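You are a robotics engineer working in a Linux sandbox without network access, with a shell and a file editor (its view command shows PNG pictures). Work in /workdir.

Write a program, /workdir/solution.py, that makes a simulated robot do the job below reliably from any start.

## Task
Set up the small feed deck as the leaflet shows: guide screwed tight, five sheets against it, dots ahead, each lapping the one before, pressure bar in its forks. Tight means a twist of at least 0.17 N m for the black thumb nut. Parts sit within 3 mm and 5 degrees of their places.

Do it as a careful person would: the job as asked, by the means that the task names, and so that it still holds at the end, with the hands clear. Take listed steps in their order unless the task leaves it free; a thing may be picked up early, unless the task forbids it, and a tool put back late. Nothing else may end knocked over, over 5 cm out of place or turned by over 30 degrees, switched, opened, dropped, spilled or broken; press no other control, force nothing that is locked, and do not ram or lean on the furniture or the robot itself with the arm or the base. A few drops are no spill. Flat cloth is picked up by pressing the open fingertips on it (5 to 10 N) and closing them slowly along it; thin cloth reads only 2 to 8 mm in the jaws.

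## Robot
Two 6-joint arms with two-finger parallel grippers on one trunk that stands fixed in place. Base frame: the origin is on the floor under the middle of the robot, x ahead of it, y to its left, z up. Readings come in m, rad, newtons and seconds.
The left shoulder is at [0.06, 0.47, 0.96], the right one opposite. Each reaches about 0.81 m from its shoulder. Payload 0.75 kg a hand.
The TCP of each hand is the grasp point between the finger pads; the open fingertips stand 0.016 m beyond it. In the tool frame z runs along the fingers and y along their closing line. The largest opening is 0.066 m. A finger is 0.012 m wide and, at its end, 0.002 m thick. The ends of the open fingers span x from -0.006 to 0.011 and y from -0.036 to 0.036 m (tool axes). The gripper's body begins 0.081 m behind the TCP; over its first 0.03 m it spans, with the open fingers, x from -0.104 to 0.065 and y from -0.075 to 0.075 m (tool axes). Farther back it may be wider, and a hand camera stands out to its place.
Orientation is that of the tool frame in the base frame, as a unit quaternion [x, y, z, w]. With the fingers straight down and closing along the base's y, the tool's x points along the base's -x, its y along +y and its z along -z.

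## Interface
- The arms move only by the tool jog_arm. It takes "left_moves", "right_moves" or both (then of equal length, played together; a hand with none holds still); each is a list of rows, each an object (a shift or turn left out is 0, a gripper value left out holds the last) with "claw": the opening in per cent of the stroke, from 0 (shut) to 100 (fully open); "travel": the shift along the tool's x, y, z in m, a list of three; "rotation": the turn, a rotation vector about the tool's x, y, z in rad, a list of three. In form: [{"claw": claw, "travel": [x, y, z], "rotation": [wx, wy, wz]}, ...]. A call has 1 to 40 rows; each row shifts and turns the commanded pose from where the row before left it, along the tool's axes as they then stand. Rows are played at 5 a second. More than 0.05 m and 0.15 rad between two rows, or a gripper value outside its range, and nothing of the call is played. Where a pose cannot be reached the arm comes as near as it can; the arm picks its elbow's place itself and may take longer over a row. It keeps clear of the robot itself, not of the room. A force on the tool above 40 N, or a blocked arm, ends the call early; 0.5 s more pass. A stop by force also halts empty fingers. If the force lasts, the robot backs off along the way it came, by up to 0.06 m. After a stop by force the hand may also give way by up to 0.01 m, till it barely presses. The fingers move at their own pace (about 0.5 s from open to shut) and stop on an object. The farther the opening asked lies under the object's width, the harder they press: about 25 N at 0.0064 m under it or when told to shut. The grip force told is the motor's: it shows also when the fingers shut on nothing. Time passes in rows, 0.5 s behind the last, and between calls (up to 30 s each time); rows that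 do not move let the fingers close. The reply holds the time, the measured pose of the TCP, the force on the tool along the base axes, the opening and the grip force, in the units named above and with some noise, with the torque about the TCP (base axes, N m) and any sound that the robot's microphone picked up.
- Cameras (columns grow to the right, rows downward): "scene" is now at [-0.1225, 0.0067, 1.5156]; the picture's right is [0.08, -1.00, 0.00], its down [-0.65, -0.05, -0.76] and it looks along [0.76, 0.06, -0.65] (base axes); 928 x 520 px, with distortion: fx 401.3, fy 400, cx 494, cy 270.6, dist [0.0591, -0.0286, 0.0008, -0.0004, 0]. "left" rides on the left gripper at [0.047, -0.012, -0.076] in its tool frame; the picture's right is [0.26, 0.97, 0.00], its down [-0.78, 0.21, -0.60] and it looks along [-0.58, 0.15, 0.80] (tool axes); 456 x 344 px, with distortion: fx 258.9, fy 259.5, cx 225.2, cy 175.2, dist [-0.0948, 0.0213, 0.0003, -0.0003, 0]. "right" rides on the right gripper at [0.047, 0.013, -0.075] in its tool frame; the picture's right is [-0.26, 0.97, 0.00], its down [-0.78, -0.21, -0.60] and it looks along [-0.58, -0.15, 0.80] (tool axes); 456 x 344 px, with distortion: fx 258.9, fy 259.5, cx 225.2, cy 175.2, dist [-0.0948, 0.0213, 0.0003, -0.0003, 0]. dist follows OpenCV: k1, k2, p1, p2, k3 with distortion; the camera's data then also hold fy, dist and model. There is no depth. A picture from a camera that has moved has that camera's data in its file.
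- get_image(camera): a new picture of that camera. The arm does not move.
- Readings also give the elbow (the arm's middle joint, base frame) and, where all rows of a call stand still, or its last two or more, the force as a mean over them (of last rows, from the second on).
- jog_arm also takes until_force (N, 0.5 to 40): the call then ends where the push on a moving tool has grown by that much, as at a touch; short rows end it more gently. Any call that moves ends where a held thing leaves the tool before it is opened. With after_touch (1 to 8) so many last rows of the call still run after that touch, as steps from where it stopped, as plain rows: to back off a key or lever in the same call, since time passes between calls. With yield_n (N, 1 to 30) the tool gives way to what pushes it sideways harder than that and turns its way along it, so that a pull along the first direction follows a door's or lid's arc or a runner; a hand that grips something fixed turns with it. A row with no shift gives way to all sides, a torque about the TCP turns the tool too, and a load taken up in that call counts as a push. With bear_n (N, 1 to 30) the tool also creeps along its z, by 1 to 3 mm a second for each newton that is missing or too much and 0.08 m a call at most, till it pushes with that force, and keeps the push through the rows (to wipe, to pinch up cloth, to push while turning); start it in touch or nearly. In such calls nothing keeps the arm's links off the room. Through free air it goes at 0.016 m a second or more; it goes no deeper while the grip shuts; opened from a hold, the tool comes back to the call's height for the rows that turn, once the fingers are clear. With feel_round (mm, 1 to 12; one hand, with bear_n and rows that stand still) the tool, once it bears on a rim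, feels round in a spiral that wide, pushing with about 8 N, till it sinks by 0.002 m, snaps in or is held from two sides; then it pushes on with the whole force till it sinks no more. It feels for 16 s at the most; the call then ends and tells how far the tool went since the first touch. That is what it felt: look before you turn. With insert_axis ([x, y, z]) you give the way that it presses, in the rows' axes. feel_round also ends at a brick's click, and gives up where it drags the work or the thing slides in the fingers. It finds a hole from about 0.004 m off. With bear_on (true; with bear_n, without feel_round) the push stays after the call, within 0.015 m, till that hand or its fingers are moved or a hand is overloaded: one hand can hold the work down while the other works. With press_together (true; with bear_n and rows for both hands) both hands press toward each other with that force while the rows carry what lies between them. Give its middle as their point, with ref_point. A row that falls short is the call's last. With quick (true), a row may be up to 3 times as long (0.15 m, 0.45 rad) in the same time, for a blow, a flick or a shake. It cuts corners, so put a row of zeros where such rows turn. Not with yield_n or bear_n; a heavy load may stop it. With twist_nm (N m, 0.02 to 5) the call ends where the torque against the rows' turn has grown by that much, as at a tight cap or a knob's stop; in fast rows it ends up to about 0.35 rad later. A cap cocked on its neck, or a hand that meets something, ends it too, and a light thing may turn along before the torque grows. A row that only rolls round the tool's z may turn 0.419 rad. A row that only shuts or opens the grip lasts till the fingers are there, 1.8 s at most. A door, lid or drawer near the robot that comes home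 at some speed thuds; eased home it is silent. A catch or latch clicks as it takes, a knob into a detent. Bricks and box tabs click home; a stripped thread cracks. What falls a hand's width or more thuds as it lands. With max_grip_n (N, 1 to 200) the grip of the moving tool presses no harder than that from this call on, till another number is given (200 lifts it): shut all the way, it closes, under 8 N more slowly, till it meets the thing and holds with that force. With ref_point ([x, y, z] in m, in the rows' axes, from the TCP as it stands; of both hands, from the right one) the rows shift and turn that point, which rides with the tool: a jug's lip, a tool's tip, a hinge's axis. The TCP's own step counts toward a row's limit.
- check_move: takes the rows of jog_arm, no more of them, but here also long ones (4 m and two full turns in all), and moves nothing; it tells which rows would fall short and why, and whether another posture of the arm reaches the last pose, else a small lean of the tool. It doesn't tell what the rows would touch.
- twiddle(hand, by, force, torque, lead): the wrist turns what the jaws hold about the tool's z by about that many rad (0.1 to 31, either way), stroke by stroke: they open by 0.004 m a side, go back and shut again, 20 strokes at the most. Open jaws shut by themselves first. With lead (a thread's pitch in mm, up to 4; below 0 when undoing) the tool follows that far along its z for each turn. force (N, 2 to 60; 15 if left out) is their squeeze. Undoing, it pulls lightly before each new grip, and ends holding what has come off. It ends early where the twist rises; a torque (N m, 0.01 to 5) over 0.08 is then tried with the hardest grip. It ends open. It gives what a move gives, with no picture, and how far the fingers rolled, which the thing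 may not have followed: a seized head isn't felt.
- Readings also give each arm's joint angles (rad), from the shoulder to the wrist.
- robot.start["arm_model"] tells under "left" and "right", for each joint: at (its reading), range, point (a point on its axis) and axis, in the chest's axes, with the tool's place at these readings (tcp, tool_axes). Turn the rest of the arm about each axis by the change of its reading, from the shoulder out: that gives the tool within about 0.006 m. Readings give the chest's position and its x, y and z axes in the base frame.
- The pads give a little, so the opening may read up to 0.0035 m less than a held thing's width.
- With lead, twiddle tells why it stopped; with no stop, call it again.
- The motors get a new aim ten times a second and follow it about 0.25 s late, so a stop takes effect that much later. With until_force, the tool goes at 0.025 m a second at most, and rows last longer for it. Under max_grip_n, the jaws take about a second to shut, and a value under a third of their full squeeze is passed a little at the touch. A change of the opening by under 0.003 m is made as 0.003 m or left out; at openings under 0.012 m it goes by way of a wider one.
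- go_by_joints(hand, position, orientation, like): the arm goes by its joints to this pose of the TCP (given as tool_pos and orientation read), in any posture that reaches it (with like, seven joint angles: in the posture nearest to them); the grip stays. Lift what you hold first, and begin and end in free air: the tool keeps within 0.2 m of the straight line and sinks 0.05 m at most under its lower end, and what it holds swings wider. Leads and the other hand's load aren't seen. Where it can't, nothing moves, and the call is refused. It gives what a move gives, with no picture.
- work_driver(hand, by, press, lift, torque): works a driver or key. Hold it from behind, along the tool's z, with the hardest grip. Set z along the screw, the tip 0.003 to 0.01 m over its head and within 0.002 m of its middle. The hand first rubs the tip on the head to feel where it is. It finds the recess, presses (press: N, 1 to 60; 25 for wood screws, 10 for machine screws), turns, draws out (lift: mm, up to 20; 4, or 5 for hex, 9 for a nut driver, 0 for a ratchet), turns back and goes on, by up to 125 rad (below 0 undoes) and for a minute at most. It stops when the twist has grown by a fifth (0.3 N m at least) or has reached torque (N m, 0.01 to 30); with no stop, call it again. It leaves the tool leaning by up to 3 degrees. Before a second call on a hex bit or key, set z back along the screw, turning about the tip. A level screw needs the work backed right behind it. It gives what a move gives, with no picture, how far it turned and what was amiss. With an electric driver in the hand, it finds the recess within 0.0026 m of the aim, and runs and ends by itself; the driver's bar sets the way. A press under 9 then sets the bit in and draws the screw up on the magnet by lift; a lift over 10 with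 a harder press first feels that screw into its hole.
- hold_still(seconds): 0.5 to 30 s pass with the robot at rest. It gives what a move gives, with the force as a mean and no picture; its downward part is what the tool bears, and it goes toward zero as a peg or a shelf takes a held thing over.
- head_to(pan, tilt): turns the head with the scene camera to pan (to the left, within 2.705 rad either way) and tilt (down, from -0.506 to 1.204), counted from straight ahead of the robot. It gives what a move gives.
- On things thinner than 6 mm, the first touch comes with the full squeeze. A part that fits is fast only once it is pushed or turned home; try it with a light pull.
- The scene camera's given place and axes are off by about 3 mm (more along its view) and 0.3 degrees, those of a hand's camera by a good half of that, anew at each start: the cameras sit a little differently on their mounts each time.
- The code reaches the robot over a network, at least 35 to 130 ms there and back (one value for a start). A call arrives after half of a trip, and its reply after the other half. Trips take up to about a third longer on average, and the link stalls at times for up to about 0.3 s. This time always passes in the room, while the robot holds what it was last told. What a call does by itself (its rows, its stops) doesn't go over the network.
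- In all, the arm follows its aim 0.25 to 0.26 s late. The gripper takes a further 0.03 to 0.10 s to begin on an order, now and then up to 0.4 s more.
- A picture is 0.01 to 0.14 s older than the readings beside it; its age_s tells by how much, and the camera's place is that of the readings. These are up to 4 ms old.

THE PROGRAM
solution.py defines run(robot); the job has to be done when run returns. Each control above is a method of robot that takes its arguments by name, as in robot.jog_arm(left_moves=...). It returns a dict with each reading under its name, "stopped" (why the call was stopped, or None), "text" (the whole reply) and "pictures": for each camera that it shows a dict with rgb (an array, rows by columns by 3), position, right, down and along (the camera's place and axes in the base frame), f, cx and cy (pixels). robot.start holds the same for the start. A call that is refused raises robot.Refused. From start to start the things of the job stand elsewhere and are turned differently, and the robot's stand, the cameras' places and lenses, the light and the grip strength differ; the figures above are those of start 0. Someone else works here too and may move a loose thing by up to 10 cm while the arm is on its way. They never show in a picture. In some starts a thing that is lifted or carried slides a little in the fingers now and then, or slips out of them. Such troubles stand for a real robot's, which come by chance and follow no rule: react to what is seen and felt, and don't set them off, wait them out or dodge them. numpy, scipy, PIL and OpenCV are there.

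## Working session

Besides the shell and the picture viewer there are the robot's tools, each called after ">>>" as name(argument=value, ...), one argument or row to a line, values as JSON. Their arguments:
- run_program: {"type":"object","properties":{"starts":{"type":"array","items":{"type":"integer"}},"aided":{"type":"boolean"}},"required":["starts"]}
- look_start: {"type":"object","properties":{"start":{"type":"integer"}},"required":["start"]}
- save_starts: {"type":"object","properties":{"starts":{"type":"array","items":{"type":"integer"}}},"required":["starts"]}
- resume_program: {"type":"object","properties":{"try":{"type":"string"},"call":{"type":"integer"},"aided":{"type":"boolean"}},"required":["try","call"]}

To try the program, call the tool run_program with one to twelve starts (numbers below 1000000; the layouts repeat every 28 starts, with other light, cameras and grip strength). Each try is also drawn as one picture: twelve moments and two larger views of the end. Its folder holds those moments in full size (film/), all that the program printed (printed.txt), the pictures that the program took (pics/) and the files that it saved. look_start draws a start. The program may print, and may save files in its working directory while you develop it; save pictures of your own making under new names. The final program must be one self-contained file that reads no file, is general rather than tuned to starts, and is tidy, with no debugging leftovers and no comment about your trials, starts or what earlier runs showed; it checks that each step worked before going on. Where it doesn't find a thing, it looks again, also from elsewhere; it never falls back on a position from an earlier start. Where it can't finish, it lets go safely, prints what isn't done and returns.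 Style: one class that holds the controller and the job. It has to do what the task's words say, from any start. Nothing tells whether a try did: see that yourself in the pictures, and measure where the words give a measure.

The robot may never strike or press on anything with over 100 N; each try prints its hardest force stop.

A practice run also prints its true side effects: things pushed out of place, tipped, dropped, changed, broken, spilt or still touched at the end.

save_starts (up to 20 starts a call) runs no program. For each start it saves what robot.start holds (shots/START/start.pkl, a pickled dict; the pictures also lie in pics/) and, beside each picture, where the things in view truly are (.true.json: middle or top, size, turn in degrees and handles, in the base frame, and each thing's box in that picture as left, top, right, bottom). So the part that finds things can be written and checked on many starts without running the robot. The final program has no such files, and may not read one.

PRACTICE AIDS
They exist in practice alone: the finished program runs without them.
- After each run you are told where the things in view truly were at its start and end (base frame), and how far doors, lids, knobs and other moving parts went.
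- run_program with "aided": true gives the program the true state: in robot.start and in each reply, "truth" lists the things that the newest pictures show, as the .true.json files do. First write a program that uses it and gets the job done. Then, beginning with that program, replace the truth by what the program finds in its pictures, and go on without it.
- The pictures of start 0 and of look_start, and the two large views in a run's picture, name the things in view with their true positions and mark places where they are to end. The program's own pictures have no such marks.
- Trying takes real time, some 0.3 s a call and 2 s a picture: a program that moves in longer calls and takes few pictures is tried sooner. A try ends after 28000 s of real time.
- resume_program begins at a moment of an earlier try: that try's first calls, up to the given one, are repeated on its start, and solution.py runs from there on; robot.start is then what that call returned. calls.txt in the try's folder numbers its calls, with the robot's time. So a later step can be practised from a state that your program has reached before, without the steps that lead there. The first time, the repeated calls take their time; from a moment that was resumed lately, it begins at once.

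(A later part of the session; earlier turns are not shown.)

```bash
cd /workdir && cat core.py shapes.py
```

```text
from types import SimpleNamespace

import cv2
import numpy as np
from scipy.optimize import linprog
from scipy.spatial.transform import Rotation

MM = 0.001
UP = np.array([0.0, 0.0, 1.0])


# ---------------------------------------------------------------- poses (4 x 4 matrices)

def turn(vector):
    return Rotation.from_rotvec(vector).as_matrix()


def turn_of(matrix):
    return Rotation.from_matrix(matrix[:3, :3]).as_rotvec()


def about(axis, angle):
    c, s = np.cos(angle), np.sin(angle)
    return np.array({'x': [[1, 0, 0], [0, c, -s], [0, s, c]], 'y': [[c, 0, s], [0, 1, 0], [-s, 0, c]],
                     'z': [[c, -s, 0], [s, c, 0], [0, 0, 1]]}[axis], float)


def frame(position=(0, 0, 0), axes=np.eye(3)):
    pose = np.eye(4)
    pose[:3, :3], pose[:3, 3] = axes, position
    return pose


def inverse(pose):
    return frame(-pose[:3, :3].T @ pose[:3, 3], pose[:3, :3].T)


def carry(pose, points):
    return np.asarray(points) @ pose[:3, :3].T + pose[:3, 3]


def nudged(pose, step, pivot):
    """The pose shifted by step[:3] and turned by step[3:] about a point, all in the outer axes."""
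    axes = turn(step[3:])
    return frame(pivot + step[:3] - axes @ pivot, axes) @ pose


def moves_about(pivot, shifts, turns):
    moves = np.tile(np.eye(4), (len(shifts), 1, 1))
    moves[:, :3, :3] = turn(turns)
    moves[:, :3, 3] = pivot + shifts - moves[:, :3, :3] @ pivot
    return moves


def gap(pose, target):
    """Shift and turn, in the outer axes, that take a pose to a target."""
    return np.r_[target[:3, 3] - pose[:3, 3], turn_of(target[:3, :3] @ pose[:3, :3].T)]


def yaw_of(pose):
    return np.arctan2(pose[1, 0], pose[0, 0])


def unit(vectors):
    return vectors / np.maximum(np.linalg.norm(vectors, axis=-1, keepdims=True), 1e-12)


def without_roll(pose):
    """The pose, turned about its own x till its y is level."""
    across = unit(np.cross(UP, pose[:3, 0]))
    return frame(pose[:3, 3], np.c_[pose[:3, 0], across, np.cross(pose[:3, 0], across)])


# ---------------------------------------------------------------- shapes and their edges

def box(x, y, z, stuff):
    low, high = np.sort(np.array([x, y, z], float)).T * MM
    return SimpleNamespace(low=low, high=high, axis=None, stuff=stuff)


def rod(axis, middle, radius, span, stuff):
    """A cylinder along one of the axes; middle holds its other two coordinates."""
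    limits = [(m - radius, m + radius) for m in middle]
    limits.insert(axis, span)
    solid = box(*limits, stuff)
    solid.axis = axis
    return solid


def edges_of(solid, eye, spacing):
    """Points along the edges and the outline of a solid, with their directions."""
    points, tangents = [], []
    size, middle = solid.high - solid.low, (solid.high + solid.low) / 2

    def line(start, axis):
        count = int(size[axis] / spacing + 0.37) + 1
        along = np.eye(3)[axis]
        points.append(start + np.outer(((np.arange(count) + 0.5) / count - 0.5) * size[axis], along))
        tangents.append(np.tile(along, (count, 1)))

    if solid.axis is None:
        for axis in range(3):
            for signs in ((1, 1), (1, -1), (-1, 1), (-1, -1)):
                line(middle + np.insert(signs, axis, 0) * size / 2, axis)
    else:
        u, v, w = np.roll(np.eye(3), -solid.axis - 1, 0)
        radius = size @ u / 2
        count = int(9 * radius / spacing + 0.37) + 8
        angles = np.arange(count)[:, None] * 2 * np.pi / count
        for side in (-0.5, 0.5):
            points.append(middle + side * size * w + radius * (np.cos(angles) * u + np.sin(angles) * v))
            tangents.append(np.cos(angles) * v - np.sin(angles) * u)
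        a, b = (eye - middle) @ u, (eye - middle) @ v
        for side in (-1, 1):
            angle = np.arctan2(b, a) + side * np.arccos(min(1.0, radius / max(np.hypot(a, b), 1e-9)))
            line(middle + radius * (np.cos(angle) * u + np.sin(angle) * v), solid.axis)
    return np.vstack(points), np.vstack(tangents)


def outline_of(solids, spacing):
    return np.vstack([edges_of(solid, UP, spacing)[0] for solid in solids])


def cast(bodies, eye, rays):
    """For each ray the nearest hit: distance, number of the solid, and how much its face looks up."""
    nearest = np.full(len(rays), np.inf)
    which, rise = np.full(len(rays), -1), np.zeros(len(rays))
    number = 0
    for solids, pose in bodies:
        origin, local = carry(inverse(pose), eye), rays @ pose[:3, :3]
        local = np.where(np.abs(local) < 1e-9, 1e-9, local)
        for solid in solids:
            first, second = (solid.low - origin) / local, (solid.high - origin) / local
            enter, leave = np.minimum(first, second), np.maximum(first, second)
            hit = np.flatnonzero((enter.max(1) < np.minimum(leave.min(1), nearest)) & (leave.min(1) > 0))
            enter, leave, ray = enter[hit], leave[hit], local[hit]
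            if solid.axis is None:
                near, far = enter.max(1), leave.min(1)
                normal = -np.sign(ray) * (enter == near[:, None])
            else:
                across = 1 - np.eye(3)[solid.axis]
                offset, flat = (origin - (solid.low + solid.high) / 2) * across, ray * across
                radius = ((solid.high - solid.low) * across).max() / 2
                a, b = (flat ** 2).sum(1), flat @ offset
                root = np.sqrt(np.maximum(b * b - a * (offset @ offset - radius ** 2), 0))
                mantle = (-b - root) / a
                near, far = np.maximum(mantle, enter[:, solid.axis]), np.minimum((root - b) / a, leave[:, solid.axis])
                normal = np.where((near == mantle)[:, None], (offset + near[:, None] * flat) / radius,
                                  -np.sign(ray) * (1 - across))
            real = (near < far) & (near < nearest[hit]) & (near > 0)
            hit = hit[real]
            nearest[hit], which[hit], rise[hit] = near[real], number, normal[real] @ pose[2, :3]
            number += 1
    return nearest, which, rise


def screened(bodies, eye, points):
    """Which points some bodies hide from an eye."""
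    return cast(bodies, eye, unit(points - eye))[0] < np.linalg.norm(points - eye, axis=1)


def tops_under(bodies, points):
    """How high the topmost of some bodies reaches at each of these places."""
    eye = points.mean(0) + 20 * UP
    rays = unit(points - eye)
    return eye[2] + cast(bodies, eye, rays)[0] * rays[:, 2]


def distances(bodies, points):
    """How far each point lies outside the nearest of the bodies; below 0 inside."""
    nearest = np.full(len(points), np.inf)
    for solids, pose in bodies:
        low, high = np.array([s.low for s in solids]), np.array([s.high for s in solids])
        offsets = np.abs(carry(inverse(pose), points)[:, None] - (low + high) / 2)
        across = np.array([np.zeros(3) if s.axis is None else 1 - np.eye(3)[s.axis] for s in solids])
        beyond = np.where(across > 0, np.linalg.norm(offsets * across, axis=-1, keepdims=True), offsets) - (high - low) / 2
        outside = np.sqrt((np.maximum(beyond, 0) ** 2 * (1 - across / 2)).sum(-1))
        nearest = np.minimum(nearest, (outside + np.minimum(beyond.max(-1), 0)).min(1))
    return nearest


# ---------------------------------------------------------------- pictures

# Two convex pieces that cover a finger: x, distance outward from the pad, z (tool axes, mm).
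FINGER = ([(7, 0, 17), (-5, 0, 17), (7, 2, 17), (-5, 2, 17), (27, 0, -47), (25, 19, -45), (-17, 0, -66), (-17, 20, -66)],
          [(25, 2, -43), (25, 27, -43), (30, 2, -50), (30, 27, -50), (24, 2, -62), (24, 27, -62), (-15, 2, -66),
           (-15, 27, -66)])


def make_view(picture, pose=None):
    """A picture with its lens and the camera's pose (x to the right, y down, z ahead)."""
    if pose is None:
        axes = np.array([picture['right'], picture['down'], picture['along']]).T
        pose = frame(picture['position'], Rotation.from_matrix(axes).as_matrix())
    rgb = np.asarray(picture['rgb'], np.float32)
    return SimpleNamespace(rgb=rgb, smooth=cv2.GaussianBlur(rgb, (0, 0), 0.6), pose=pose, hidden=[],
                           focal=np.array([picture['f'], picture.get('fy', picture['f'])]),
                           centre=np.array([picture['cx'], picture['cy']]),
                           dist=np.asarray(picture.get('dist', np.zeros(5)), float))


def hide_fingers(view, mount, opening):
    """Marks the part of a hand camera's picture that the fingers take up."""
    for piece in FINGER:
        for side in (-1, 1):
            corners = np.array(piece) * MM
            corners[:, 1] = side * (corners[:, 1] + opening / 2)
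            local = carry(inverse(mount), corners)
            hull = cv2.convexHull(np.float32(local[:, :2] / np.maximum(local[:, 2:], 0.003)))[:, 0]
            sides = unit(np.roll(hull, -1, 0) - hull)
            outward = np.c_[sides[:, 1], -sides[:, 0]]
            view.hidden.append((outward, (outward * hull).sum(1)))


def lens(view, flat):
    """Pixels of points on the camera's plane z = 1."""
    k1, k2, p1, p2, k3 = view.dist
    x, y = flat[..., 0], flat[..., 1]
    r2 = np.minimum(x * x + y * y, 3.0)
    gain = 1 + r2 * (k1 + r2 * (k2 + r2 * k3))
    bent = np.stack([x * gain + 2 * p1 * x * y + p2 * (r2 + 2 * x * x),
                     y * gain + p1 * (r2 + 2 * y * y) + 2 * p2 * x * y], -1)
    return bent * view.focal + view.centre


def flatten(view, points):
    local = carry(inverse(view.pose), points)
    return local[..., :2] / np.maximum(local[..., 2:], 1e-4)


def project(view, points):
    return lens(view, flatten(view, points))


def in_sight(view, points, margin=4):
    """Which points lie in the picture and beside the fingers; all in front, where hidden is None."""
    flat = flatten(view, points)
    if view.hidden is None:
        return (flat ** 2).sum(-1) < 2.6
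    pixels = lens(view, flat)
    seen = (np.all((pixels > margin) & (pixels < np.array(view.rgb.shape[1::-1]) - 1 - margin), -1)
            & ((flat ** 2).sum(-1) < 2.6))
    for outward, limits in view.hidden:
        seen &= (flat @ outward.T - limits).max(-1) > (margin + 2) / view.focal[0]
    return seen


def covered(view):
    """The pixels that the fingers take up."""
    rows, columns = view.rgb.shape[:2]
    bent = (np.stack(np.meshgrid(np.arange(0, columns, 4), np.arange(0, rows, 4)), -1) + 1.5 - view.centre) / view.focal
    flat = bent / (1 + view.dist[0] * (bent ** 2).sum(-1, keepdims=True))
    mask = np.zeros(flat.shape[:2], bool)
    for outward, limits in view.hidden:
        mask |= (flat @ outward.T - limits).max(-1) < 4 / view.focal[0]
    return cv2.resize(np.uint8(mask), (columns, rows), interpolation=cv2.INTER_NEAREST) > 0


def sample(image, pixels):
    spots = np.float32(pixels).reshape(len(pixels), -1, 2)
    values = cv2.remap(image, spots[..., 0], spots[..., 1], cv2.INTER_LINEAR, borderMode=cv2.BORDER_REPLICATE)
    return values.reshape(pixels.shape[:-1] + image.shape[2:])


def expected_edges(view, fitted, others, spacing):
    """The edges of some bodies that should show in a view, with the colours on their two sides."""
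    eye, bodies = view.pose[:3, 3], fitted + others
    parts, number = [], 0
    for solids, pose in fitted:
        local_eye = carry(inverse(pose), eye)
        for solid in solids:
            points, tangents = edges_of(solid, local_eye, spacing)
            parts.append((carry(pose, points), tangents @ pose[:3, :3].T, np.full(len(points), number)))
            number += 1
    points, tangents, owner = (np.concatenate(column) for column in zip(*parts))
    keep = in_sight(view, points)
    points, tangents, owner = points[keep], tangents[keep], owner[keep]
    rays, distance = unit(points - eye), np.linalg.norm(points - eye, axis=1)
    across = unit(np.cross(tangents, rays))
    depth, which, rise = (a.reshape(2, -1) for a in cast(
        bodies, eye, np.vstack([rays + across * 0.9 / view.focal[0], rays - across * 0.9 / view.focal[0]])))
    stuffs = np.array([s.stuff for solids, _ in bodies for s in solids] + ['any'])
    shade = np.where(stuffs[which] == 'alu', 0.9, 0.62 + 0.38 * np.clip(rise, 0, 1))
    colours = np.array([COLOURS[stuff] for stuff in stuffs], float)[which] * shade[..., None]
    slack = 8 * distance / view.focal[0]
    keep = (np.any((which == owner) & (np.abs(depth - distance) < slack), 0) & np.all(depth > distance - slack, 0)
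            & (np.linalg.norm(np.log(colours[0] / colours[1]), axis=1) > 0.4)
            & (np.linalg.norm(np.cross(tangents, rays), axis=1) > 0.25))
    points, tangents, across = points[keep], tangents[keep], across[keep]
    pixels = project(view, points)
    along = unit(project(view, points + 1e-4 * tangents) - pixels)
    normals = np.c_[-along[:, 1], along[:, 0]]
    normals *= np.sign(((project(view, points + 1e-4 * across) - pixels) * normals).sum(1))[:, None]
    return SimpleNamespace(points=points, tangents=tangents, across=across, pixels=pixels, normals=normals,
                           outer=colours[0][keep], inner=colours[1][keep])


def likeness(ratio, wanted):
    """How well a step in log colour fits the expected one, from 0 to 1."""
    size, wanted_size = np.linalg.norm(ratio, axis=-1), np.linalg.norm(wanted, axis=-1)
    cosine = (ratio * wanted).sum(-1) / np.maximum(size * wanted_size, 1e-6)
    share = size / wanted_size
    return np.clip((cosine - 0.6) / 0.3, 0, 1) * np.clip(np.minimum(2.2 * share - 0.2, 4.5 - share), 0, 1)


def find_edges(view, edges, reach):
    """How far along its normal each expected edge lies in the picture, and how sure that is."""
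    steps = np.arange(-reach - 2, reach + 2.1, 0.5)
    along = np.c_[-edges.normals[:, 1], edges.normals[:, 0]]
    lines = edges.pixels[:, None] + steps[:, None] * edges.normals[:, None]
    profile = sum(sample(view.smooth, lines + side * along[:, None]) for side in (-0.8, 0, 0.8)) / 3
    wanted = np.log((edges.outer + 8) / (edges.inner + 8))[:, None]
    fit = likeness(np.log((profile[:, 6:] + 8) / (profile[:, :-6] + 8)), wanted)[:, 1:-1]
    slope = np.einsum('nkc,nc->nk', profile[:, 4:-2] - profile[:, 2:-4], unit(edges.outer - edges.inner))
    before, here, after = slope[:, :-2], slope[:, 1:-1], slope[:, 2:]
    steps = steps[4:-4]
    score = fit * ((here >= before) & (here > after) & (here > 1.5))
    strength = here * score
    score = score * np.sqrt(np.maximum(strength, 0) / np.maximum(strength.max(1, keepdims=True), 1e-6))
    best = np.argmax(score * (1 - 0.5 * (steps / reach) ** 2), 1)
    pick = np.arange(len(best)), best
    shift = 0.25 * (before[pick] - after[pick]) / np.minimum(before[pick] - 2 * here[pick] + after[pick], -1e-6)
    return steps[best] + np.clip(shift, -0.25, 0.25), score[pick]


def edge_slopes(view, edges, pivot):
    """How each edge moves along its normal when its body is shifted, or turned about a point."""
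    pull = np.stack([((project(view, edges.points + 1e-5 * axis) - edges.pixels) * edges.normals).sum(1) / 1e-5
                     for axis in np.eye(3)], 1)
    return np.c_[pull, np.cross(edges.points - pivot, pull)]


def edge_votes(view, edges, moves, width):
    """For each of many moves (4 x 4) of the expected edges, how well the picture agrees, from 0 to 1."""
    few = np.linspace(0, len(edges.points) - 1, min(200, len(edges.points))).astype(int)
    image = np.log(cv2.GaussianBlur(view.rgb, (0, 0), 0.45 * width) + 8)
    wanted = 0.8 * np.log((edges.outer[few] + 8) / (edges.inner[few] + 8))
    span = edges.across[few] * np.linalg.norm(edges.points[few] - view.pose[:3, 3], axis=1)[:, None] * width / view.focal[0]
    points = np.float32(np.vstack([edges.points[few] + span, edges.points[few] - span]))
    rows, columns = view.rgb.shape[:2]
    free = np.float32(~covered(view))
    votes = []
    for chunk in np.array_split(np.float32(inverse(view.pose) @ moves), 1 + len(moves) // 1000):
        local = points @ chunk[:, :3, :3].transpose(0, 2, 1) + chunk[:, None, :3, 3]
        pixels = lens(view, local[..., :2] / np.maximum(local[..., 2:], 0.01))
        outer, inner = np.split(sample(image, pixels), 2, 1)
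        seen = sample(free, pixels) * np.all((pixels > 0) & (pixels < (columns - 1, rows - 1)), -1)
        seen = np.minimum(*np.split(seen, 2, 1))
        agreement = np.clip(1 - np.linalg.norm(outer - inner - wanted, axis=-1) / np.linalg.norm(wanted, axis=1), 0, 1)
        votes.append((agreement * seen).sum(1) / np.maximum(seen.sum(1), 0.7 * len(few)))
    return np.concatenate(votes)


def fit_edges(view, fitted, others, pivot, spread, reaches=(6, 4, 2.5, 2), spacing=3 * MM, step=None, along=False):
    """The shift and turn about a point that lay the edges of some bodies onto those in the picture.

    spread is the covariance of that step before the picture is taken into account. With along,
    the other bodies move too, as when it is the camera whose pose is in doubt.
    """
    step = np.zeros(6) if step is None else step.copy()
    stiffness = np.linalg.inv(spread)
    for reach in reaches:
        moved, rest = ([(solids, nudged(pose, step, pivot)) for solids, pose in group] for group in (fitted, others))
        edges = expected_edges(view, moved, rest if along else others, spacing)
        if len(edges.points) < 8:
            return SimpleNamespace(step=step, spread=spread, share=0.0, count=0, good=[])
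        offsets, sureness = find_edges(view, edges, reach)
        slopes = edge_slopes(view, edges, pivot + step[:3])
        change = np.zeros(6)
        for scale in reach * np.array([1.2, 0.9, 0.7, 0.6, 0.5]):
            misses = offsets - slopes @ change
            weights = sureness / (1 + (misses / (0.6 * scale)) ** 2) ** 2
            weights = weights / (0.5 ** 2 * max(1.0, weights.sum() / 40))
            firmness = slopes.T @ (slopes * weights[:, None]) + stiffness
            change = np.linalg.solve(firmness, slopes.T @ (weights * offsets) - stiffness @ step)
        step = np.r_[step[:3] + change[:3], turn_of(turn(change[3:]) @ turn(step[3:]))]
    good = (sureness > 0.25) & (np.abs(offsets - slopes @ change) < 1.2)
    return SimpleNamespace(step=step, spread=np.linalg.inv(firmness), share=good.mean(), count=int(good.sum()), good=good,
                           edges=edges)


def search_aim(view, fitted, others, angle):
    """The turn about the camera, up to this angle, that lays some bodies roughly onto the picture."""
    edges = expected_edges(view, fitted, others, 6 * MM)
    if len(edges.points) < 8:
        return np.zeros(3)
    sweeps = [np.arange(-int(angle / pace), int(angle / pace) + 1) * pace for pace in (0.012, 0.012, 0.03)]
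    turns = np.stack(np.meshgrid(*sweeps), -1).reshape(-1, 3) @ view.pose[:3, :3].T
    turns = turns[np.linalg.norm(turns, axis=1) < 1.15 * angle]
    votes = edge_votes(view, edges, moves_about(view.pose[:3, 3], np.zeros_like(turns), turns), 3.0)
    return turns[np.argmax(votes * (1 - 0.1 * (turns ** 2).sum(1) / angle ** 2))]


def is_near(view, pose):
    return np.linalg.norm(pose[:3, 3] - view.pose[:3, 3]) < 0.5


def search_level(view, solids, pose, ground, span, yaws, count=1, taken=(), width=None):
    """The likeliest poses of a thing that may have been shifted level by up to span, and turned.

    Its middle lies neither on nor behind any of the bodies in taken.
    """
    origin, width = pose[:3, 3], width or (3.0 if is_near(view, pose) else 1.5)
    pace = 1.1 * width * np.linalg.norm(origin - view.pose[:3, 3]) / view.focal[0]
    sweeps = [np.arange(-int(extent / pace), int(extent / pace) + 1) * pace for extent in span]
    shifts = np.stack(np.meshgrid(*sweeps, [0.0]), -1).reshape(-1, 3)
    middles = origin + shifts
    shifts = shifts[(distances(taken, middles) > 6 * MM) & (np.abs(flatten(view, middles)) < 1.3).all(1)
                    & ~screened(taken, view.pose[:3, 3], middles + 0.01 * UP)]
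    bare = SimpleNamespace(**{**vars(view), 'hidden': None})
    found = []
    for yaw in yaws if len(shifts) else ():
        turned = nudged(pose, np.r_[0, 0, 0, 0, 0, yaw], origin)
        edges = expected_edges(bare, [(solids, turned)], ground, 4 * MM)
        if len(edges.points) >= 8:
            votes = edge_votes(view, edges, moves_about(origin, shifts, np.zeros_like(shifts)), width)
            found += [(votes[i], frame(shifts[i]) @ turned) for i in np.argsort(-votes)[:40 * count]]
    picked = []
    for vote, place in sorted(found, key=lambda pair: -pair[0]):
        if len(picked) < count and all(np.linalg.norm(place[:3, 3] - other[:3, 3]) > 0.022 for other in picked):
            picked.append(place)
    return picked


# ---------------------------------------------------------------- the parts (mm, in their own frames)

# Colours under neutral light; only their ratios count. 'any' makes no edges.
COLOURS = dict(bed=(215, 205, 200), belt=(58, 80, 50), blue=(22, 80, 160), stop=(66, 58, 56), mat=(108, 120, 102),
               steel=(70, 68, 66), red=(195, 60, 55), alu=(160, 155, 150), nut=(42, 40, 40), paper=(236, 225, 205),
               dot=(145, 35, 32), rubber=(75, 42, 32), brass=(170, 128, 50), black=(12, 12, 12), any=(np.nan,) * 3)

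# Deck: origin on the board under its middle, x along the feed, y to the left.
BED, BELT, STUD_TOP, FORK_TOP = 37.0, 41.1, 55.0, 75.0
STUDS = ((47.4, 90), (-77.6, 90))
TAILS = tuple(73.1 - 45 * i for i in range(5))
FORK_X = 107.3
DECK = ([box((-115, 141.5), (-117.5, 117.5), (22, BED), 'bed'),
         box((128.4, 138.4), (-115.6, 45.6), (BED, 48.7), 'stop'),
         box((-144.3, -138.7), (-130, 130), (3, 22.8), 'blue'),
         rod(1, (-124, BED - 11), 11, (-117.5, 117.5), 'any')]
        + [box((-122, 128.4), (y - 9.95, y + 9.95), (BED, BELT), 'belt') for y in (32, 0, -60, -92)]
        + [box((-138.7, 145.2), (side * 117.5, side * 130.2), (3, BED), 'blue') for side in (1, -1)]
        + [box((95.9, 118.6), (side * 112.5, side * 129.5), (BED, FORK_TOP), 'blue') for side in (1, -1)]
        + [rod(2, stud, 2.95, (BED, STUD_TOP), 'steel') for stud in STUDS]
        + [box((x - 0.8, x + 0.8), (-117.5, -110.5), (BED, BED + 0.05), 'red') for x in TAILS])
DECK_BLOCK = [box((-144.3, 145.2), (-130.2, 130.2), (0, BED), 'any')]
BOARD = [box((-175, 385), (-400, 400), (-6, 0), 'mat')]

# Guide: origin under its middle, the wall on its right. On the bed, the wall's shadow blurs its edges.
WALL_Y, WALL_TOP, PLATE = -26.0, 21.0, 3.0
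HOLES = ((45, 11.5), (-80, 11.5))
GUIDE = ([box((-109.8, 109.8), (-24.5, 27.4), (0, PLATE), 'alu'), box((-109.8, 109.8), (-27.4, -24.5), (0, WALL_TOP), 'alu')]
         + [rod(2, hole, 3.5, (PLATE, PLATE + 0.05), 'belt') for hole in HOLES])
FITTED_GUIDE = [GUIDE[0], box((-109.8, 109.8), (-27.4, -24.5), (0, WALL_TOP), 'any')]

# Nut: origin in the middle of its underside.
NUT_HEIGHT = 14.0
NUT = [rod(2, (0, 0), 12, (4.3, NUT_HEIGHT), 'nut'), rod(2, (0, 0), 7, (0, 4.3), 'nut'),
       rod(2, (0, 0), 3.35, (NUT_HEIGHT, NUT_HEIGHT + 0.05), 'black')]

# Sheet: origin in the middle of its underside, x along it, the dots on its left.
SHEET_THICKNESS, SHEET_HALF_WIDTH = 2.6, 27.2
SHEET = ([box((-80.2, 80.2), (-SHEET_HALF_WIDTH, SHEET_HALF_WIDTH), (0, SHEET_THICKNESS), 'paper')]
         + [rod(2, (x, 17), 4.1, (SHEET_THICKNESS, SHEET_THICKNESS + 0.05), 'dot') for x in (-57, -19, 19, 57)])
STAND = [box((x - 4, x + 4), (-18, 18), (0, 8.6), 'any') for x in (-55, 55)]

# Bar: origin in the middle of its shaft, x along it toward the short end.
BAR = ([rod(0, (0, 0), 4, (-122, 122), 'steel')]
       + [rod(0, (0, 0), 21.5, (x - 5, x + 5), 'rubber') for x in (0, 60)]
       + [rod(0, (0, 0), 8, (x - 9, x + 9), 'brass') for x in (0, 60)])

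# The room: about how high the board lies, and the plate that the arms stand on (base frame, m).
TABLE_HEIGHT = 0.74
PLATE_FRONT, PLATE_TOP = 0.18, 0.828
ARM_PLATE = [box((-300, 1000 * PLATE_FRONT), (-610, 610), (780, 1000 * PLATE_TOP), 'any')], np.eye(4)

# Leaflet: it leans back from this pose in the deck's frame.
LEAFLET = [box((0, 20), (-212, 212), (0, 330), 'paper')], frame([0.182, 0, 0], about('y', 0.63))

# Where the parts belong on the deck (mm), how much thread a nut runs down, and twists for it (N m).
SHEET_Y, SHEET_STEP = -29.8, 45.0
THREAD, SNUG, TIGHT = 6.3, 0.13, 0.18
STAGING_COST, ATTEMPTS = 4.0, 12
WHOLE_BOARD = (0.22, 0.45)
```

```bash
cd /workdir && cat arm.py kinds.py
```

```text
# ---------------------------------------------------------------- the arms

DOWN = np.diag([-1.0, 1.0, -1.0])
FULL_OPENING = 0.066
PAD = np.array([2, 0, 10]) * MM
WRIST_REACH = 0.594
JOINT_LOW = np.array([-3.0, -1.75, 0.3, -2.0, 0.25, -2.95])
JOINT_HIGH = np.array([3.0, 1.19, 2.95, 2.0, 2.12, 2.95])
JOINT_PLAY = np.array([0.0045, 0.011, 0.0075, 0.003, 0.003, 0.008])
SAG = np.array([0, -0.02, -0.006, 0, 0, 0])
JOINT_LEVER = np.array([0.5, 0.55, 0.35, 0.2, 0.2, 0.06])

# Lines on the outline of an open finger (tool axes, mm): for the one farther from the camera, and the nearer one.
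OUTLINE = (((-2.86, 33, 12), (-14.17, 33, -42)), ((0, 33, 16.42), (7, 33, 16.41)), ((9.3, 33.24, 13), (17.2, 48.86, -25))), \
          (((-1.62, 33, 12), (-6.46, 33, -42)), ((0, 33, 15.39), (7, 33, 15.05)), ((9.3, 34.63, 13), (17.2, 50.14, -25)))


def shoulder_of(side):
    return np.array([0.06, -0.47 * side, 0.96])


def forward(side, joints):
    """The tool's pose at these joint angles, and how it shifts and turns with each of them."""
    shoulder = shoulder_of(side)
    upper = about('z', side * joints[0]) @ about('y', joints[1])
    fore = upper @ about('y', joints[2])
    rolled = fore @ about('z', side * joints[3])
    hand = rolled @ about('y', joints[4]) @ about('z', side * joints[5])
    elbow = shoulder + upper @ [0.06, 0, 0.3]
    wrist = elbow + 0.3 * fore[:, 2]
    tool = wrist + 0.2 * hand[:, 2]
    axes = np.array([side * UP, upper[:, 1], upper[:, 1], side * fore[:, 2], rolled[:, 1], side * hand[:, 2]])
    levers = tool - np.array([shoulder, shoulder, elbow, wrist, wrist, wrist])
    return frame(tool, hand), np.c_[np.cross(axes, levers), axes].T


def wrist_of(side, pose):
    return pose[:3, 3] - 0.2 * pose[:3, 2] - shoulder_of(side)


def joints_for(side, pose):
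    wrist, upper, crank = wrist_of(side, pose), np.hypot(0.3, 0.06), np.arctan2(0.06, 0.3)
    heading = np.arctan2(wrist[1], wrist[0])
    bend = np.arccos(np.clip((wrist @ wrist - upper ** 2 - 0.09) / (0.6 * upper), -1, 1))
    lean = np.arctan2(np.hypot(*wrist[:2]), wrist[2]) - np.arctan2(0.3 * np.sin(bend), upper + 0.3 * np.cos(bend))
    hand = (about('z', heading) @ about('y', lean + bend)).T @ pose[:3, :3]
    return np.array([side * heading, lean - crank, bend + crank, side * np.arctan2(hand[1, 2], hand[0, 2]),
                     np.arccos(np.clip(hand[2, 2], -1, 1)), side * np.arctan2(hand[2, 1], -hand[2, 0])])


def drawn_in(side, pose, limit):
    """The pose, moved level toward the shoulder as far as needed to reach it."""
    wrist = wrist_of(side, pose)
    excess = np.hypot(*wrist[:2]) - np.sqrt(limit ** 2 - wrist[2] ** 2)
    return shifted(pose, -max(excess, 0) * unit(wrist * [1, 1, 0]))


def shifted(pose, shift):
    return frame(shift) @ pose


def tool_axes(heading, pitch=0.0, roll=0.0):
    """Fingers down, then pitched ahead and rolled to the left, for a hand that faces this heading."""
    return about('z', heading) @ about('x', roll) @ about('y', -pitch) @ DOWN


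def between(start, end, pace, turn_pace=0.12):
    """Poses at even steps on the straight way to the end."""
    step = gap(start, end)
    count = int(max(np.linalg.norm(step[:3]) / pace, np.linalg.norm(step[3:]) / turn_pace)) + 1
    return [nudged(start, step * (i + 1) / count, start[:3, 3]) for i in range(count)]


def hand_points(opening):
    """Points on the hand (tool axes), and how far each should keep from things."""
    points = []
    for z in (16, 12, 8, 3, -3, -10, -18, -28, -38, -48, -58, -66):
        back, front = np.interp(-z, (-16, 66), (-5, -17)), np.interp(-z, (-16, 25, 50, 66), (9, 18, 30, 24))
        thickness = np.interp(-z, (-16, 25, 45), (2, 16, 27))
        points += [(x, side * (opening / MM / 2 + y), z) for x in (back, (back + front) / 2, front)
                   for y in (0, thickness) for side in (-1, 1)]
    points += [(x, y, z) for x in (-30, 0, 30) for y in np.arange(-75, 76, 15) for z in (-81, -100)]
    points += [(x, y, z) for x in (-104, -70, 48, 65) for y in (-30, -10, 10, 30) for z in (-81, -111)]
    points += [(x, y, z) for x in (-35, 35) for y in (-35, 35) for z in (-140, -170, -200)]
    points = np.array(points) * MM
    return points, np.interp(-points[:, 2], (-0.016, 0.02, 0.08), (0.8 * MM, 3 * MM, 6 * MM))


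def grip_at(x, y, floor, heading, pitch):
    """The tool's pose with the pads at a place (mm) and the fingertips down to a level; angles in degrees."""
    axes = tool_axes(np.radians(heading), np.radians(pitch))
    height = floor + 6 * abs(axes[2, 2]) + 7 * abs(axes[2, 0])
    return frame(np.array([x, y, height]) * MM - axes @ PAD, axes)


def outline_edges(view, tool, near_side):
    """The open fingers' outline as expected edges."""
    points, pixels, normals = [], [], []
    for side in (-1, 1):
        middle = project(view, carry(tool, np.array([5, 36 * side, -5]) * MM))
        for ends, count in zip(OUTLINE[int(side == near_side)], (16, 5, 12)):
            line = carry(tool, np.linspace(*np.array(ends) * [1, side, 1] * MM, count))
            spots = project(view, line)
            normal = unit(np.gradient(spots, axis=0))[:, ::-1] * [-1, 1]
            points.append(line), pixels.append(spots)
            normals.append(normal * np.sign(((spots - middle) * normal).sum()))
    shade = np.ones((sum(map(len, points)), 3))
    return SimpleNamespace(points=np.vstack(points), pixels=np.vstack(pixels), normals=np.vstack(normals),
                           outer=110 * shade, inner=30 * shade)


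def mount_from_fingers(views, mount):
    """Where the camera truly sits on the tool, from pictures that show the open fingers."""
    mount = mount.copy()
    for reach in (14, 10, 6, 4, 3, 2):
        firmness, pull = np.eye(3) / (3 * MM) ** 2, np.zeros(3)
        for view in views:
            view = SimpleNamespace(**{**vars(view), 'pose': mount})
            edges = outline_edges(view, np.eye(4), np.sign(mount[1, 3]))
            offsets, sureness = find_edges(view, edges, reach)
            slopes = edge_slopes(view, edges, np.zeros(3))[:, :3]
            weights = sureness / (1 + (offsets / (0.5 * reach)) ** 2) ** 2 * (edges.pixels[:, 1] < len(view.rgb) - 5)
            firmness += slopes.T @ (slopes * weights[:, None])
            pull += slopes.T @ (weights * offsets)
        mount[:3, 3] -= np.linalg.solve(firmness, pull)
    return mount


# ---------------------------------------------------------------- how each kind of part is held and put down

def spread_of(level, height, tilt, yaw):
    """Covariance of a pose from its likely errors in mm and degrees."""
    return np.diag(np.r_[np.array([level, level, height]) * MM, np.radians([tilt, tilt, yaw])] ** 2)


def pose_at(x, y, z, yaw=0.0):
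    """A level pose from mm and degrees."""
    return frame(np.array([x, y, z]) * MM, about('z', np.radians(yaw)))


def turned_ways(axis, degrees, price):
    """Turns of a part about one of its own axes, each with its cost."""
    return [(price * (angle / 45) ** 2, frame(axes=about(axis, np.radians(angle)))) for angle in degrees]


def raised_ways(lifts, rolls):
    """Poses from which a sheet may be let go: lifted a little, and with its front edge tipped up."""
    rear = np.array([0, -SHEET_HALF_WIDTH * MM, 0])
    return [(lift / 8 + (roll / 13) ** 2, nudged(np.eye(4), np.r_[0, 0, lift * MM, np.radians(roll), 0, 0], rear))
            for lift in lifts for roll in rolls]


# grips: where the tool may hold the part; ways and releases: how else the part may be posed at its pick and its
# place; stages: where on the deck it may be put down between two grips; play: how it may sit in the fingers;
# limits: how far it may be seen off its place (level and height in mm, turn in degrees); twin: the pose, the other
# way round, in which it looks much the same; shows: the least share of its edges that a hand's camera finds.
AS_IT_IS = turned_ways('z', [0], 0)
ANY_HEADING = turned_ways('z', range(-135, 136, 15), 0.02)
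BAR_LYING = frame([0, 0, 22 * MM], about('y', -0.044))
KINDS = SimpleNamespace(
    guide=SimpleNamespace(
        name='guide', solids=GUIDE, lying=pose_at(0, 0, 0.5), round=False, limits=(4, 3, 2.5),
        twin=pose_at(0, 0, 0, 180), shows=0.55,
        width=3 * MM, opening=26 * MM, release=20 * MM, force=200, play=(1, 0.5, 0.6, 3, 1, 0.7),
        grips=[((pitch / 35) ** 2 + (x / 25) ** 2, grip_at(x, WALL_Y, PLATE + 3, 0, pitch))
               for x in (0, -15, -30) for pitch in (0, 10, 20, 30, 38, 45, -12, -25)],
        ways=AS_IT_IS, releases=AS_IT_IS, stages=[pose_at(-5, y, BELT) for y in (-30, 16, -76)]),
    nut=SimpleNamespace(
        name='nut', solids=NUT, lying=pose_at(0, 0, 0.5), round=True, limits=(4, 3, 180),
        twin=np.eye(4), shows=0.5,
        width=24.2 * MM, opening=40 * MM, release=34 * MM, force=200, play=(1.5, 0.5, 0.4, 0.3, 0.5, 0.3),
        grips=[((pitch / 22) ** 2, grip_at(1, 0, 3.5, 0, pitch)) for pitch in (0, 10, 20, 28, 35, 42, 48, -15, -30)],
        ways=ANY_HEADING, releases=ANY_HEADING, stages=[pose_at(-90, y, BELT) for y in (32, 0, -60, -92)]),
    sheet=SimpleNamespace(
        name='sheet', solids=SHEET, lying=pose_at(0, 0, 8.8), round=False, limits=(2.1, 2.5, 3.5),
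        twin=pose_at(0, 0, 0, 180), shows=0.55,
        width=54.4 * MM, opening=FULL_OPENING, release=FULL_OPENING, force=8, play=(2, 1, 1.5, 1, 2, 1),
        grips=[((pitch / 40) ** 2 + (x / 35) ** 2, grip_at(x * way, 0, -2.5, 90 - 90 * way, pitch))
               for way in (1, -1) for x in (0, -10, -28, -45, -66, 10, 28) for pitch in (0, 12, 22, 32, 40, -15)]
        + [(8 + (pitch / 25) ** 2 + (x / 25) ** 2, grip_at(x * way, 0, 1.5, 90 - 90 * way, pitch))
           for way in (1, -1) for x in (0, -20) for pitch in (0, 12, 22, 32, 40)],
        ways=AS_IT_IS, releases=raised_ways((2, 4.5, 7, 10), (0, 5, 10, 15, 20)),
        stages=[pose_at(x, y, BELT, -90) for x in (-100, -55) for y in (-36, -45)]),
    bar=SimpleNamespace(
        name='bar', solids=BAR, lying=BAR_LYING, round=False, limits=(3.5, 3, 1.5),
        twin=pose_at(60, 0, 0, 180), shows=0.42,
        width=8 * MM, opening=24 * MM, release=20 * MM, force=200, play=(2, 0.5, 1.5, 0.3, 3, 0.7),
        grips=[((pitch / 30) ** 2 + abs(x - 30) / 100, grip_at(x + 0.25 * pitch * way, 0, -9, 90 - 90 * way, pitch))
               for way in (1, -1) for x in (30, -28) for pitch in (0, 10, 20, -10, -20, -28)],
        ways=turned_ways('x', (0, 15, -15, 30, -30), 2), releases=turned_ways('x', range(-48, 49, 8), 1.5),
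        stages=[pose_at(-40, y, 0) @ BAR_LYING for y in (-230, -290)]))
STROKE_GRIPS = [(pitch, 3.5) for pitch in (0, 10, 18, 25, 31, 37, 43, 48, 52, 56)] + [(pitch, 6) for pitch in (39, 42, 45, 48)]
GUIDE_PLACE, BAR_PLACE = pose_at(2.4, 78.5, BED), pose_at(FORK_X, 0, 66, -90)

# Where the shut fingertips stand behind the tail of a sheet before they push it, and the gap to it (mm).
PUSH_GAP = 4.0
PUSH_TIPS = [((pitch / 30) ** 2, grip_at(0, -SHEET_HALF_WIDTH - PUSH_GAP - 3, -2, heading, pitch))
             for heading in (0, 180) for pitch in (0, 12, 22, 32, 40)]


def misfit(kind, pose, place):
    """How far a part lies from its place, as a share of its limits."""
    miss, axes = gap(place, pose), 1 if kind is KINDS.bar else 3
    turned = np.arccos(np.clip((pose[:3, :axes] * place[:3, :axes]).sum(0).min(), -1, 1))
    return max(np.array([np.hypot(*miss[:2]) / MM, abs(miss[2]) / MM, np.degrees(turned)]) / kind.limits)
```

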